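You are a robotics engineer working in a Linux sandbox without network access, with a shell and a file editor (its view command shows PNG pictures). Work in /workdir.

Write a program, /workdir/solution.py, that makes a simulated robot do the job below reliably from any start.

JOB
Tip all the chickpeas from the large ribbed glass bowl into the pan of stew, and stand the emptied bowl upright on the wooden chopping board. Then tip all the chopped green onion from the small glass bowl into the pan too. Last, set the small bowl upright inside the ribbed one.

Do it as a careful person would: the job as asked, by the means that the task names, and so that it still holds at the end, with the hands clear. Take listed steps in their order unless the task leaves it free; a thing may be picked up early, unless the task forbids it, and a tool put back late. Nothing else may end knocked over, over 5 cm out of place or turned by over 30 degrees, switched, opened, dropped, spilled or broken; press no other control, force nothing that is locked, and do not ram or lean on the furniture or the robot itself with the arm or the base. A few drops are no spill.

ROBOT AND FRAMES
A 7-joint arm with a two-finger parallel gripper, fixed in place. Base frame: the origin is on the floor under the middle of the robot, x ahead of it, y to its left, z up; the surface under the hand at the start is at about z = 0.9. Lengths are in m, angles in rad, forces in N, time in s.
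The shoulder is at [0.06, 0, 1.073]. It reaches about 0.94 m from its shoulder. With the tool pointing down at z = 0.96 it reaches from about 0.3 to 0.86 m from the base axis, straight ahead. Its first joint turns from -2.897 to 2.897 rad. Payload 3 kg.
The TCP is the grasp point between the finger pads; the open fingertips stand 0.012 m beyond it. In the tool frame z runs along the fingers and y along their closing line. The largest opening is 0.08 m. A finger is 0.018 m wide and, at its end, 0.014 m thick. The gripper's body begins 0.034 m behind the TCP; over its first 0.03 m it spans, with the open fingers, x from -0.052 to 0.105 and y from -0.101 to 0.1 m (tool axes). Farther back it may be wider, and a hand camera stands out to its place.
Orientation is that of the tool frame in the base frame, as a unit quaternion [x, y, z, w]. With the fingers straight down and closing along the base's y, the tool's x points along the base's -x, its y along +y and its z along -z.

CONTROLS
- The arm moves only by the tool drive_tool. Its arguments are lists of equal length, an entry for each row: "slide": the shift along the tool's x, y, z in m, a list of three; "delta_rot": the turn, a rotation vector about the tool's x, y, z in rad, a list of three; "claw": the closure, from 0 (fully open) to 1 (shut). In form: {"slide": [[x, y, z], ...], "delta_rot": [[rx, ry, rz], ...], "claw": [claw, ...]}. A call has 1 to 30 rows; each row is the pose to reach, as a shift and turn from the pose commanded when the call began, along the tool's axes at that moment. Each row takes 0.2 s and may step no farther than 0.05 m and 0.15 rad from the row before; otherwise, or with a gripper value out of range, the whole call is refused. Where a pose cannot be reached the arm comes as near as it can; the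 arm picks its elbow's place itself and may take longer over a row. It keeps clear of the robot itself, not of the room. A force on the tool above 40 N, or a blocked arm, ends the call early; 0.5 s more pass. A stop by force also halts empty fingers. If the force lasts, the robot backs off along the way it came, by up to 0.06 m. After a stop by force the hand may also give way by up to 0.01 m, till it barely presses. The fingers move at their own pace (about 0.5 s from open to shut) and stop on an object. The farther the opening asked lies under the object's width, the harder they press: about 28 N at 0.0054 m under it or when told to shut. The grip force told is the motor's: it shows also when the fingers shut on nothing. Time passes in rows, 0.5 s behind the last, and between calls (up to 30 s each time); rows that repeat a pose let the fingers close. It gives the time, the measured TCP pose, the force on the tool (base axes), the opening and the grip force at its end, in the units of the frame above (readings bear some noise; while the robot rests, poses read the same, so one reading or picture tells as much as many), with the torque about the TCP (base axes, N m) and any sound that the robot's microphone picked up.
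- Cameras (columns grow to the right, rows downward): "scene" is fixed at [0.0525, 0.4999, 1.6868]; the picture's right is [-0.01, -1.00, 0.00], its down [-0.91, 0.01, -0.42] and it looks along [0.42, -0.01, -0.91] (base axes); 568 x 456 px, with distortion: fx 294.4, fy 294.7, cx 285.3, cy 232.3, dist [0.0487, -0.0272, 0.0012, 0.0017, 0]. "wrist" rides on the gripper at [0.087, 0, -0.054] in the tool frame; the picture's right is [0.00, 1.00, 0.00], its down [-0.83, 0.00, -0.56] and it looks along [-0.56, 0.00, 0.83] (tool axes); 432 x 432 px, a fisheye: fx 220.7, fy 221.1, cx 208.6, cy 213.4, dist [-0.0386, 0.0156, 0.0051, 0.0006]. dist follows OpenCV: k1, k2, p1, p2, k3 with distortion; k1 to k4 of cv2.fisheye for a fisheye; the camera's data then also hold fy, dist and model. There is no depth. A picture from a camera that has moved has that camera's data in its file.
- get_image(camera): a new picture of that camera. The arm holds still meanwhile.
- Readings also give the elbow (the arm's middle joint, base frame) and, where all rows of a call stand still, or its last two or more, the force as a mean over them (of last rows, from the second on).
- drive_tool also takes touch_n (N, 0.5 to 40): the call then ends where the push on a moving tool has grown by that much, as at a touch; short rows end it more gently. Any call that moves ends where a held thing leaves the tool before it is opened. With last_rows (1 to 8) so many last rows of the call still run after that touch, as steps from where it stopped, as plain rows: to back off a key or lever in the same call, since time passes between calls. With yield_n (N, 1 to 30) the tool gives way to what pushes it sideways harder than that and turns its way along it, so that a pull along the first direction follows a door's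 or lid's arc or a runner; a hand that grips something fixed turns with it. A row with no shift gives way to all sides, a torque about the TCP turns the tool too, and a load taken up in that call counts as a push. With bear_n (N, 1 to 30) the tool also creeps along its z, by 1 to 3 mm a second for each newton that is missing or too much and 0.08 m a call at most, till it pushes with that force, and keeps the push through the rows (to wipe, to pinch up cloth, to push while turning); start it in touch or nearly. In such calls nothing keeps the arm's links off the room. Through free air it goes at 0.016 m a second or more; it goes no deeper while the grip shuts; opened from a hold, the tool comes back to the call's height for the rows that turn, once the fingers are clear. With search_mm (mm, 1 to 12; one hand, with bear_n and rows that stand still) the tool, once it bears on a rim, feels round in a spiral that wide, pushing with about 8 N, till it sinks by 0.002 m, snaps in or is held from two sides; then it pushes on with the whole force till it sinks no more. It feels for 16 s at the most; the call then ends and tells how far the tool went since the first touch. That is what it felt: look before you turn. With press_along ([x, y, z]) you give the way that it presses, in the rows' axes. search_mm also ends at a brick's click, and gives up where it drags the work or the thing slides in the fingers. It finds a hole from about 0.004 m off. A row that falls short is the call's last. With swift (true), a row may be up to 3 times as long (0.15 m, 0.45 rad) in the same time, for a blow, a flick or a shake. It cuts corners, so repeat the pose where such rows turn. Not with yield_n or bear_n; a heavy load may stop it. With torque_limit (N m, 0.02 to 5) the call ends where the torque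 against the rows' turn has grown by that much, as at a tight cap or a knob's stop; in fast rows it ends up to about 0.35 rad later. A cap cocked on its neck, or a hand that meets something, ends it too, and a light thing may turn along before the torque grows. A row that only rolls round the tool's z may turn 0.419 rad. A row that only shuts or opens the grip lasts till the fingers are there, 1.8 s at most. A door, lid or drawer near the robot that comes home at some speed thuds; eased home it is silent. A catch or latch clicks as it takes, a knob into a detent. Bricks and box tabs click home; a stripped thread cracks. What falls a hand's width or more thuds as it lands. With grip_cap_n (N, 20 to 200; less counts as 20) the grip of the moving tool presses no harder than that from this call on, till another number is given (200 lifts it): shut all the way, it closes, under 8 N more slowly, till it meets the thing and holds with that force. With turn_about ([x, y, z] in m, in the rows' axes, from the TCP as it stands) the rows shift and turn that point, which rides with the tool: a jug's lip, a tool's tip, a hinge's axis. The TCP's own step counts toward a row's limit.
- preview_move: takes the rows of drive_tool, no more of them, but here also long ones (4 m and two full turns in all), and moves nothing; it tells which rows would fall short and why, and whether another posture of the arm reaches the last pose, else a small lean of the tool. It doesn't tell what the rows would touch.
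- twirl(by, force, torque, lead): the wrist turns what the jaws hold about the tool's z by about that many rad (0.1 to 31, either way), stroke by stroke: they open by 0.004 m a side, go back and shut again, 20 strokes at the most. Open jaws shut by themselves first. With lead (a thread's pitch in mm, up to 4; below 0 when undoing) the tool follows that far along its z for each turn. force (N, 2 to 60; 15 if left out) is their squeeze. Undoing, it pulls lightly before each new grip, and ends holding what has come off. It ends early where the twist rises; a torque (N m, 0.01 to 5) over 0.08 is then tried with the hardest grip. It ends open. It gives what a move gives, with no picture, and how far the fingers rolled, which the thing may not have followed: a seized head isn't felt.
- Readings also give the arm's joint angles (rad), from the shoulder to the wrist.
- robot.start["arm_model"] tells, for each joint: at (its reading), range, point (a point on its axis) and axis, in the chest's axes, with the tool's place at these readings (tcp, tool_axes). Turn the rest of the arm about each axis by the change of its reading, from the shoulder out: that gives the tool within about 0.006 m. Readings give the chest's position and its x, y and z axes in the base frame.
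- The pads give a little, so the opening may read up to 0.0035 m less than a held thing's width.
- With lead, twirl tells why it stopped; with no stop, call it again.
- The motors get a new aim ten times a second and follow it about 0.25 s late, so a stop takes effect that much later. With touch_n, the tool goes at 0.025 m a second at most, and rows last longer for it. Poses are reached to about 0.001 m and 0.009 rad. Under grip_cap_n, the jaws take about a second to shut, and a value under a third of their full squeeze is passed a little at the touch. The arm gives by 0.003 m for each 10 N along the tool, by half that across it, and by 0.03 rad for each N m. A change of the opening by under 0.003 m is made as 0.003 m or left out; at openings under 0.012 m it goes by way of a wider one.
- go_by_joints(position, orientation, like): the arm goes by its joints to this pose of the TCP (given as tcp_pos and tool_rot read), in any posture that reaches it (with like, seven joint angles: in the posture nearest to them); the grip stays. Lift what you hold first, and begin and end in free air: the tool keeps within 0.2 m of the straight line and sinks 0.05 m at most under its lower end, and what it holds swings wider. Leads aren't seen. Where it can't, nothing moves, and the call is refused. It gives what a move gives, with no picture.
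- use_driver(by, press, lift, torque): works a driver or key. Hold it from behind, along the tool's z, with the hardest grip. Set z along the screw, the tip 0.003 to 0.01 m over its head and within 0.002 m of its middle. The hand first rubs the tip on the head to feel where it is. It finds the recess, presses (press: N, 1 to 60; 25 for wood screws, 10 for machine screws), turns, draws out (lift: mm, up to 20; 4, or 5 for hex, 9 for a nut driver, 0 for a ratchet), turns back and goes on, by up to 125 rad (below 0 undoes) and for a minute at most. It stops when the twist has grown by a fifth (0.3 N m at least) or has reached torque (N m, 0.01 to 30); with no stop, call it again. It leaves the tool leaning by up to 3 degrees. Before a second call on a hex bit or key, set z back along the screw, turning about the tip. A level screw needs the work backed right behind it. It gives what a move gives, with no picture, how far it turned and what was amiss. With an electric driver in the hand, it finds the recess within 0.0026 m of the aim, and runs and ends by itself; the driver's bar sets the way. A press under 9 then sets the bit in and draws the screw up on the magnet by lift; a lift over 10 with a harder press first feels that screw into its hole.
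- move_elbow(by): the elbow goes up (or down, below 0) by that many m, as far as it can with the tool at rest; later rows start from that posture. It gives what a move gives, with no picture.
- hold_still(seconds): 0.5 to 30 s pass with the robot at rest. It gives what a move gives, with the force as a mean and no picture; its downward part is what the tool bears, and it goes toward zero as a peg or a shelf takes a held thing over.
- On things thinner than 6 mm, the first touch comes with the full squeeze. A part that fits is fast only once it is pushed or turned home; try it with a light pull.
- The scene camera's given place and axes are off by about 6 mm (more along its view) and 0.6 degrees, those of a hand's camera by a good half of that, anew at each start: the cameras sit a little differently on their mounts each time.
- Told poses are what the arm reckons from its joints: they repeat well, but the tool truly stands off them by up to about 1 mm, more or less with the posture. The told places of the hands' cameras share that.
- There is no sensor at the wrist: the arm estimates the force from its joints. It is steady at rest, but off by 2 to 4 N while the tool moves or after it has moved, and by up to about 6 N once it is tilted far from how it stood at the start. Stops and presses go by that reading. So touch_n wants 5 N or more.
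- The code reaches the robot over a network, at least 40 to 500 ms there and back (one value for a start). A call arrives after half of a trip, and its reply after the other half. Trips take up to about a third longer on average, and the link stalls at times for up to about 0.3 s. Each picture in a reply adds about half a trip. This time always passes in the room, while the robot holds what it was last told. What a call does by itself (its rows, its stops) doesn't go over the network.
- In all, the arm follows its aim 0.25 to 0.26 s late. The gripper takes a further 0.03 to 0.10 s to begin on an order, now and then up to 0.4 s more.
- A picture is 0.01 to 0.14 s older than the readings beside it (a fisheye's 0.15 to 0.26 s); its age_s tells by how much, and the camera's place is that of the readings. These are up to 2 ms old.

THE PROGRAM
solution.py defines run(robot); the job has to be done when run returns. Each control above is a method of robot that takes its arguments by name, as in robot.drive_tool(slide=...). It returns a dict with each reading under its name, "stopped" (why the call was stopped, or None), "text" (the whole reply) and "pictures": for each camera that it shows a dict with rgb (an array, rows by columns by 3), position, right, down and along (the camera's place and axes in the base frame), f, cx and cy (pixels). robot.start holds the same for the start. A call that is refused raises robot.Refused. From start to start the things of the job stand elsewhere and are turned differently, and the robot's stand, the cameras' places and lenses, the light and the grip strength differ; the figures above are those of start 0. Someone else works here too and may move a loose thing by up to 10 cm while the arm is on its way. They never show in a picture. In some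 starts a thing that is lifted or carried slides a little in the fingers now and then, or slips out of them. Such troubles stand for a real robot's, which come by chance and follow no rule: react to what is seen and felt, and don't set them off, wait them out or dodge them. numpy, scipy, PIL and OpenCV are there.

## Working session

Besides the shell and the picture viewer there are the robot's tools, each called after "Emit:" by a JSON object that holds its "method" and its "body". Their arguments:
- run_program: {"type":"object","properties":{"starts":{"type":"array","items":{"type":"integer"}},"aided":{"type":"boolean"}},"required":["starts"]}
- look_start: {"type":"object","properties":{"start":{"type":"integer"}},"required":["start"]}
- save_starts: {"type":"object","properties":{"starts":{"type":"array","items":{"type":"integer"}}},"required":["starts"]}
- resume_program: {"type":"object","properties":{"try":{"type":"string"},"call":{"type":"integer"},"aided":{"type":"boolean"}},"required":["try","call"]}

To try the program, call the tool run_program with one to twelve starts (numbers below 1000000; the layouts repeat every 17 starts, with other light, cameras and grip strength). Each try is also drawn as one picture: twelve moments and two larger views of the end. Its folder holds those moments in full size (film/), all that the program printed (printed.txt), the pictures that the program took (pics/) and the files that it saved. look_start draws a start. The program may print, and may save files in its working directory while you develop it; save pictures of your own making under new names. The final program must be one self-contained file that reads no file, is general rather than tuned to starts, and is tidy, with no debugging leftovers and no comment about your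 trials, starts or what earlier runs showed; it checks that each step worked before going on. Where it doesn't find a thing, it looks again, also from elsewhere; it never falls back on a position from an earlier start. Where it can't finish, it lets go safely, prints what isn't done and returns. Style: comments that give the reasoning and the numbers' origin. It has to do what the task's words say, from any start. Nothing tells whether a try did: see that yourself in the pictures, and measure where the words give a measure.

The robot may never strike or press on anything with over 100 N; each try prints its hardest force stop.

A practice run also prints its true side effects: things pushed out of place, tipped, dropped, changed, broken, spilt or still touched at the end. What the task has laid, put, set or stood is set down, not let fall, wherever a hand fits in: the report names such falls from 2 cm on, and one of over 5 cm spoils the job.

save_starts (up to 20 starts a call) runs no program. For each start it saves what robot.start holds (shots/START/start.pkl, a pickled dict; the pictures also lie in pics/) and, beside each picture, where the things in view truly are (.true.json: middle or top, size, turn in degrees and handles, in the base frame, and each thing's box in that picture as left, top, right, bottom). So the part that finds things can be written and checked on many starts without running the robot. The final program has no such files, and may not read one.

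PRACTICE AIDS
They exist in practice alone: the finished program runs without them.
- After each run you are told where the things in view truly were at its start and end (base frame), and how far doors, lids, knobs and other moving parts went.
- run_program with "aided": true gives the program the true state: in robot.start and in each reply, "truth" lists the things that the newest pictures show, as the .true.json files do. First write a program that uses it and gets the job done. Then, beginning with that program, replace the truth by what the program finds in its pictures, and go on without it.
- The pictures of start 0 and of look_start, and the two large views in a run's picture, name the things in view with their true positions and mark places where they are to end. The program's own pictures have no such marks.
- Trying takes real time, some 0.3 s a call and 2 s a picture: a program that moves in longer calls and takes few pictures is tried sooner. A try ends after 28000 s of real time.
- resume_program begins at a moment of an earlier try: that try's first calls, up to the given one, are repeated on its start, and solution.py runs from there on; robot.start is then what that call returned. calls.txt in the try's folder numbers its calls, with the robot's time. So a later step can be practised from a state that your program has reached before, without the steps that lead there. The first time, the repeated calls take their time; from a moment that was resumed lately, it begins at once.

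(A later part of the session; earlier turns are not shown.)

View /tmp/endsC.png

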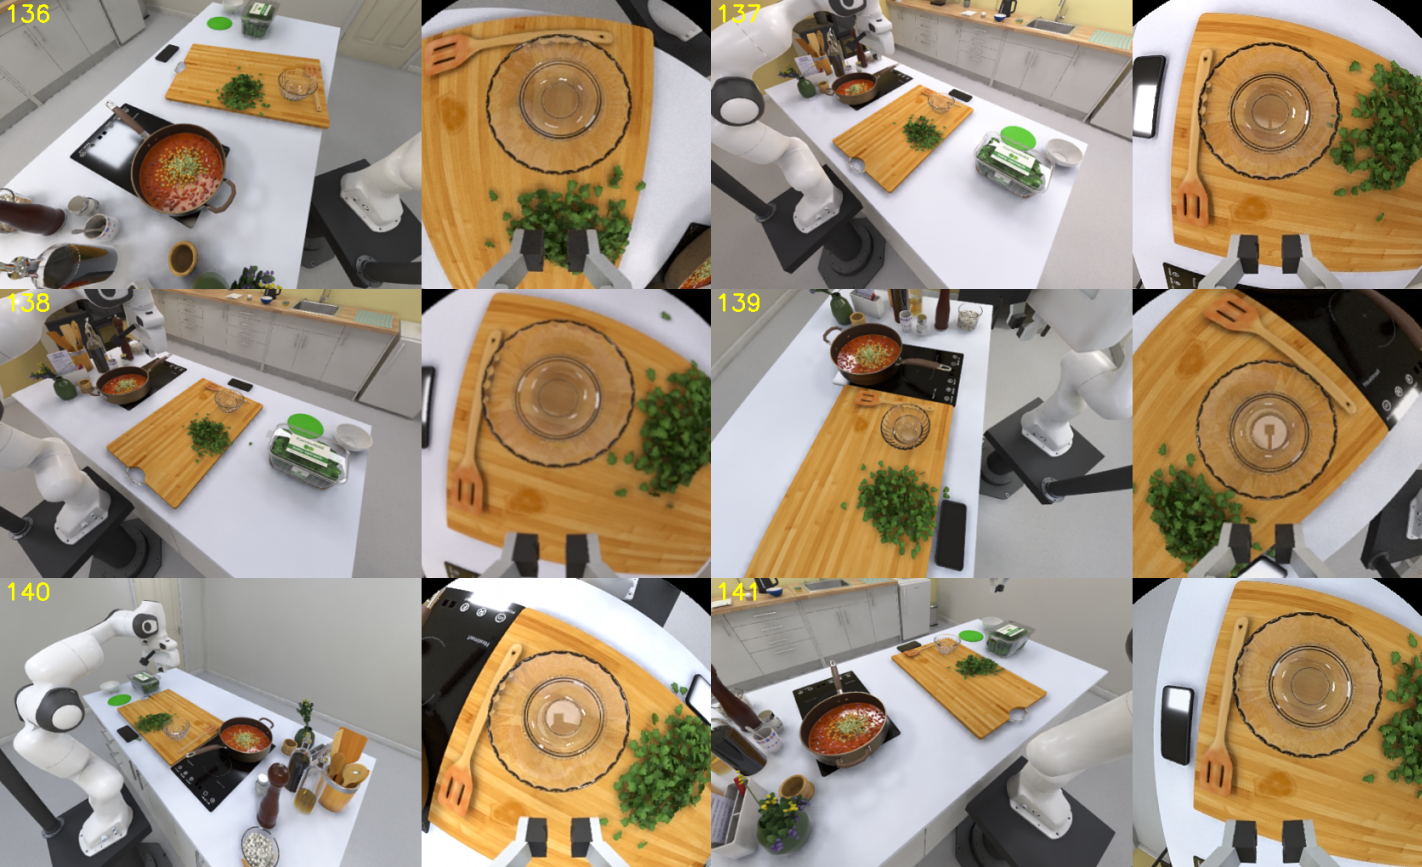

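View /tmp/endsD.png

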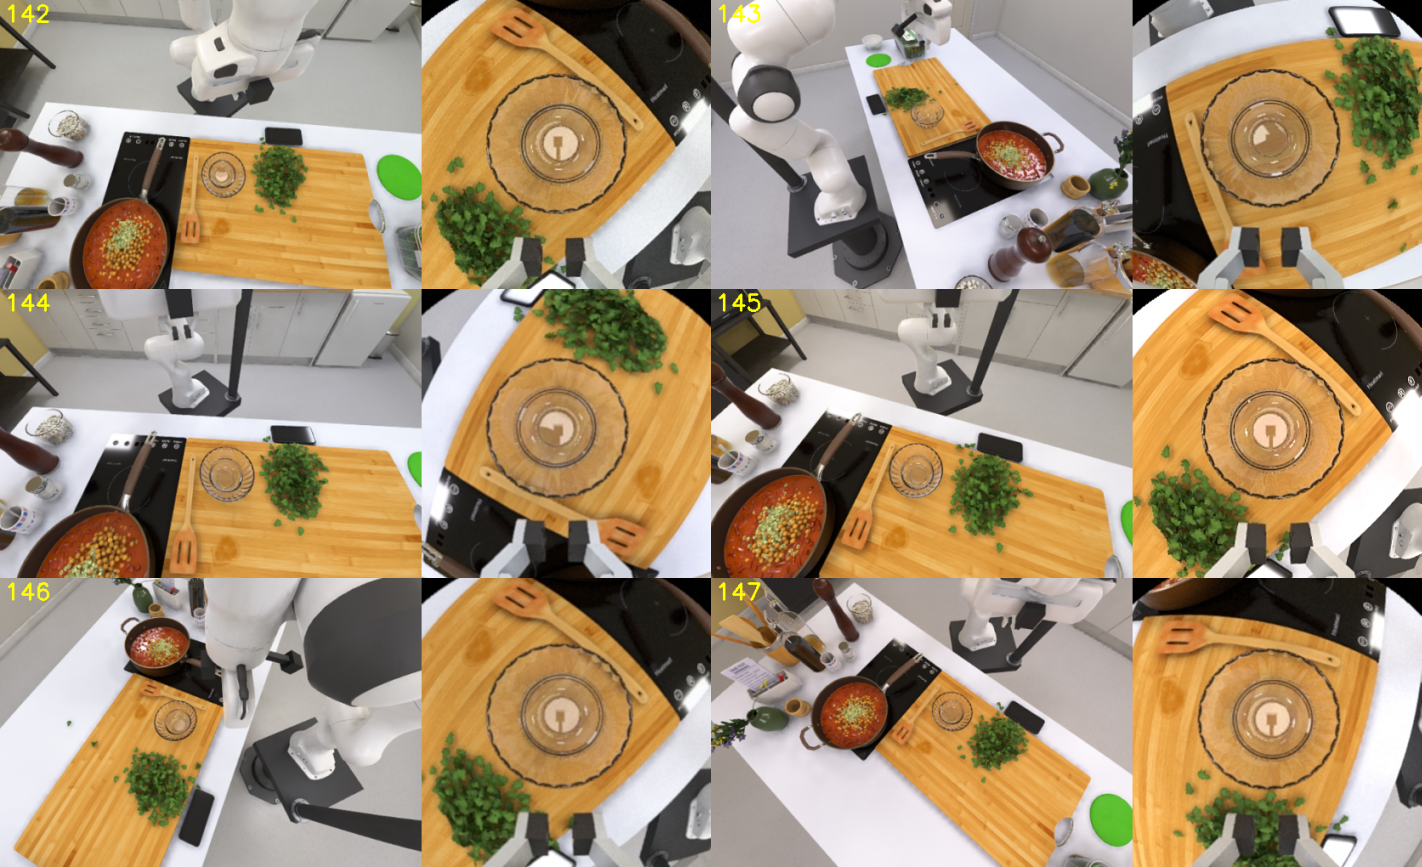

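View /tmp/m139.png

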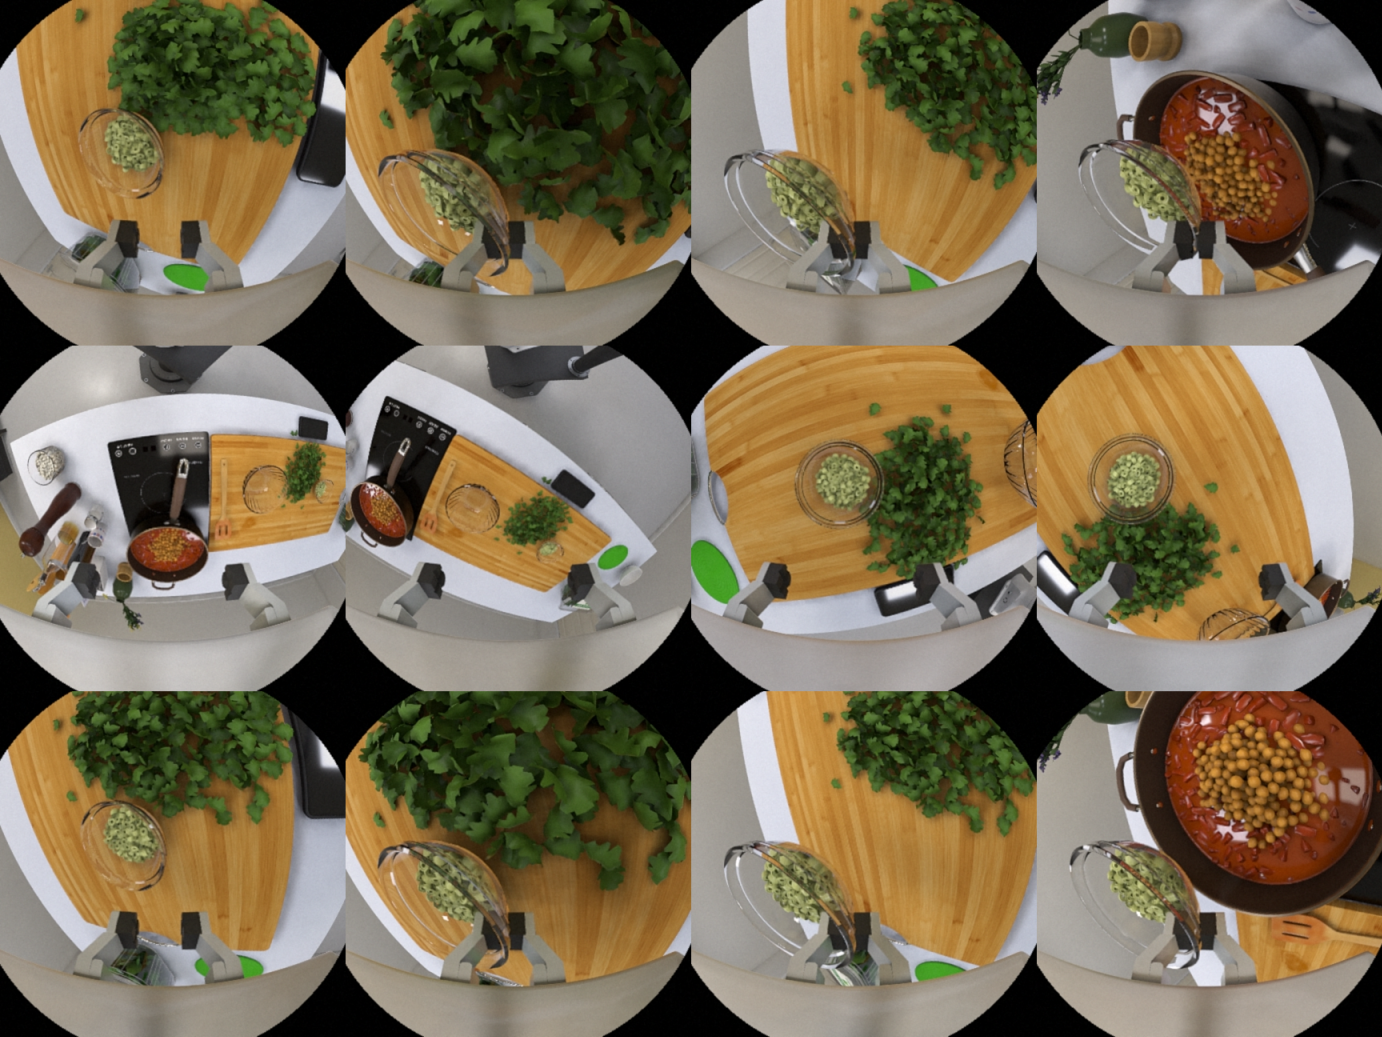

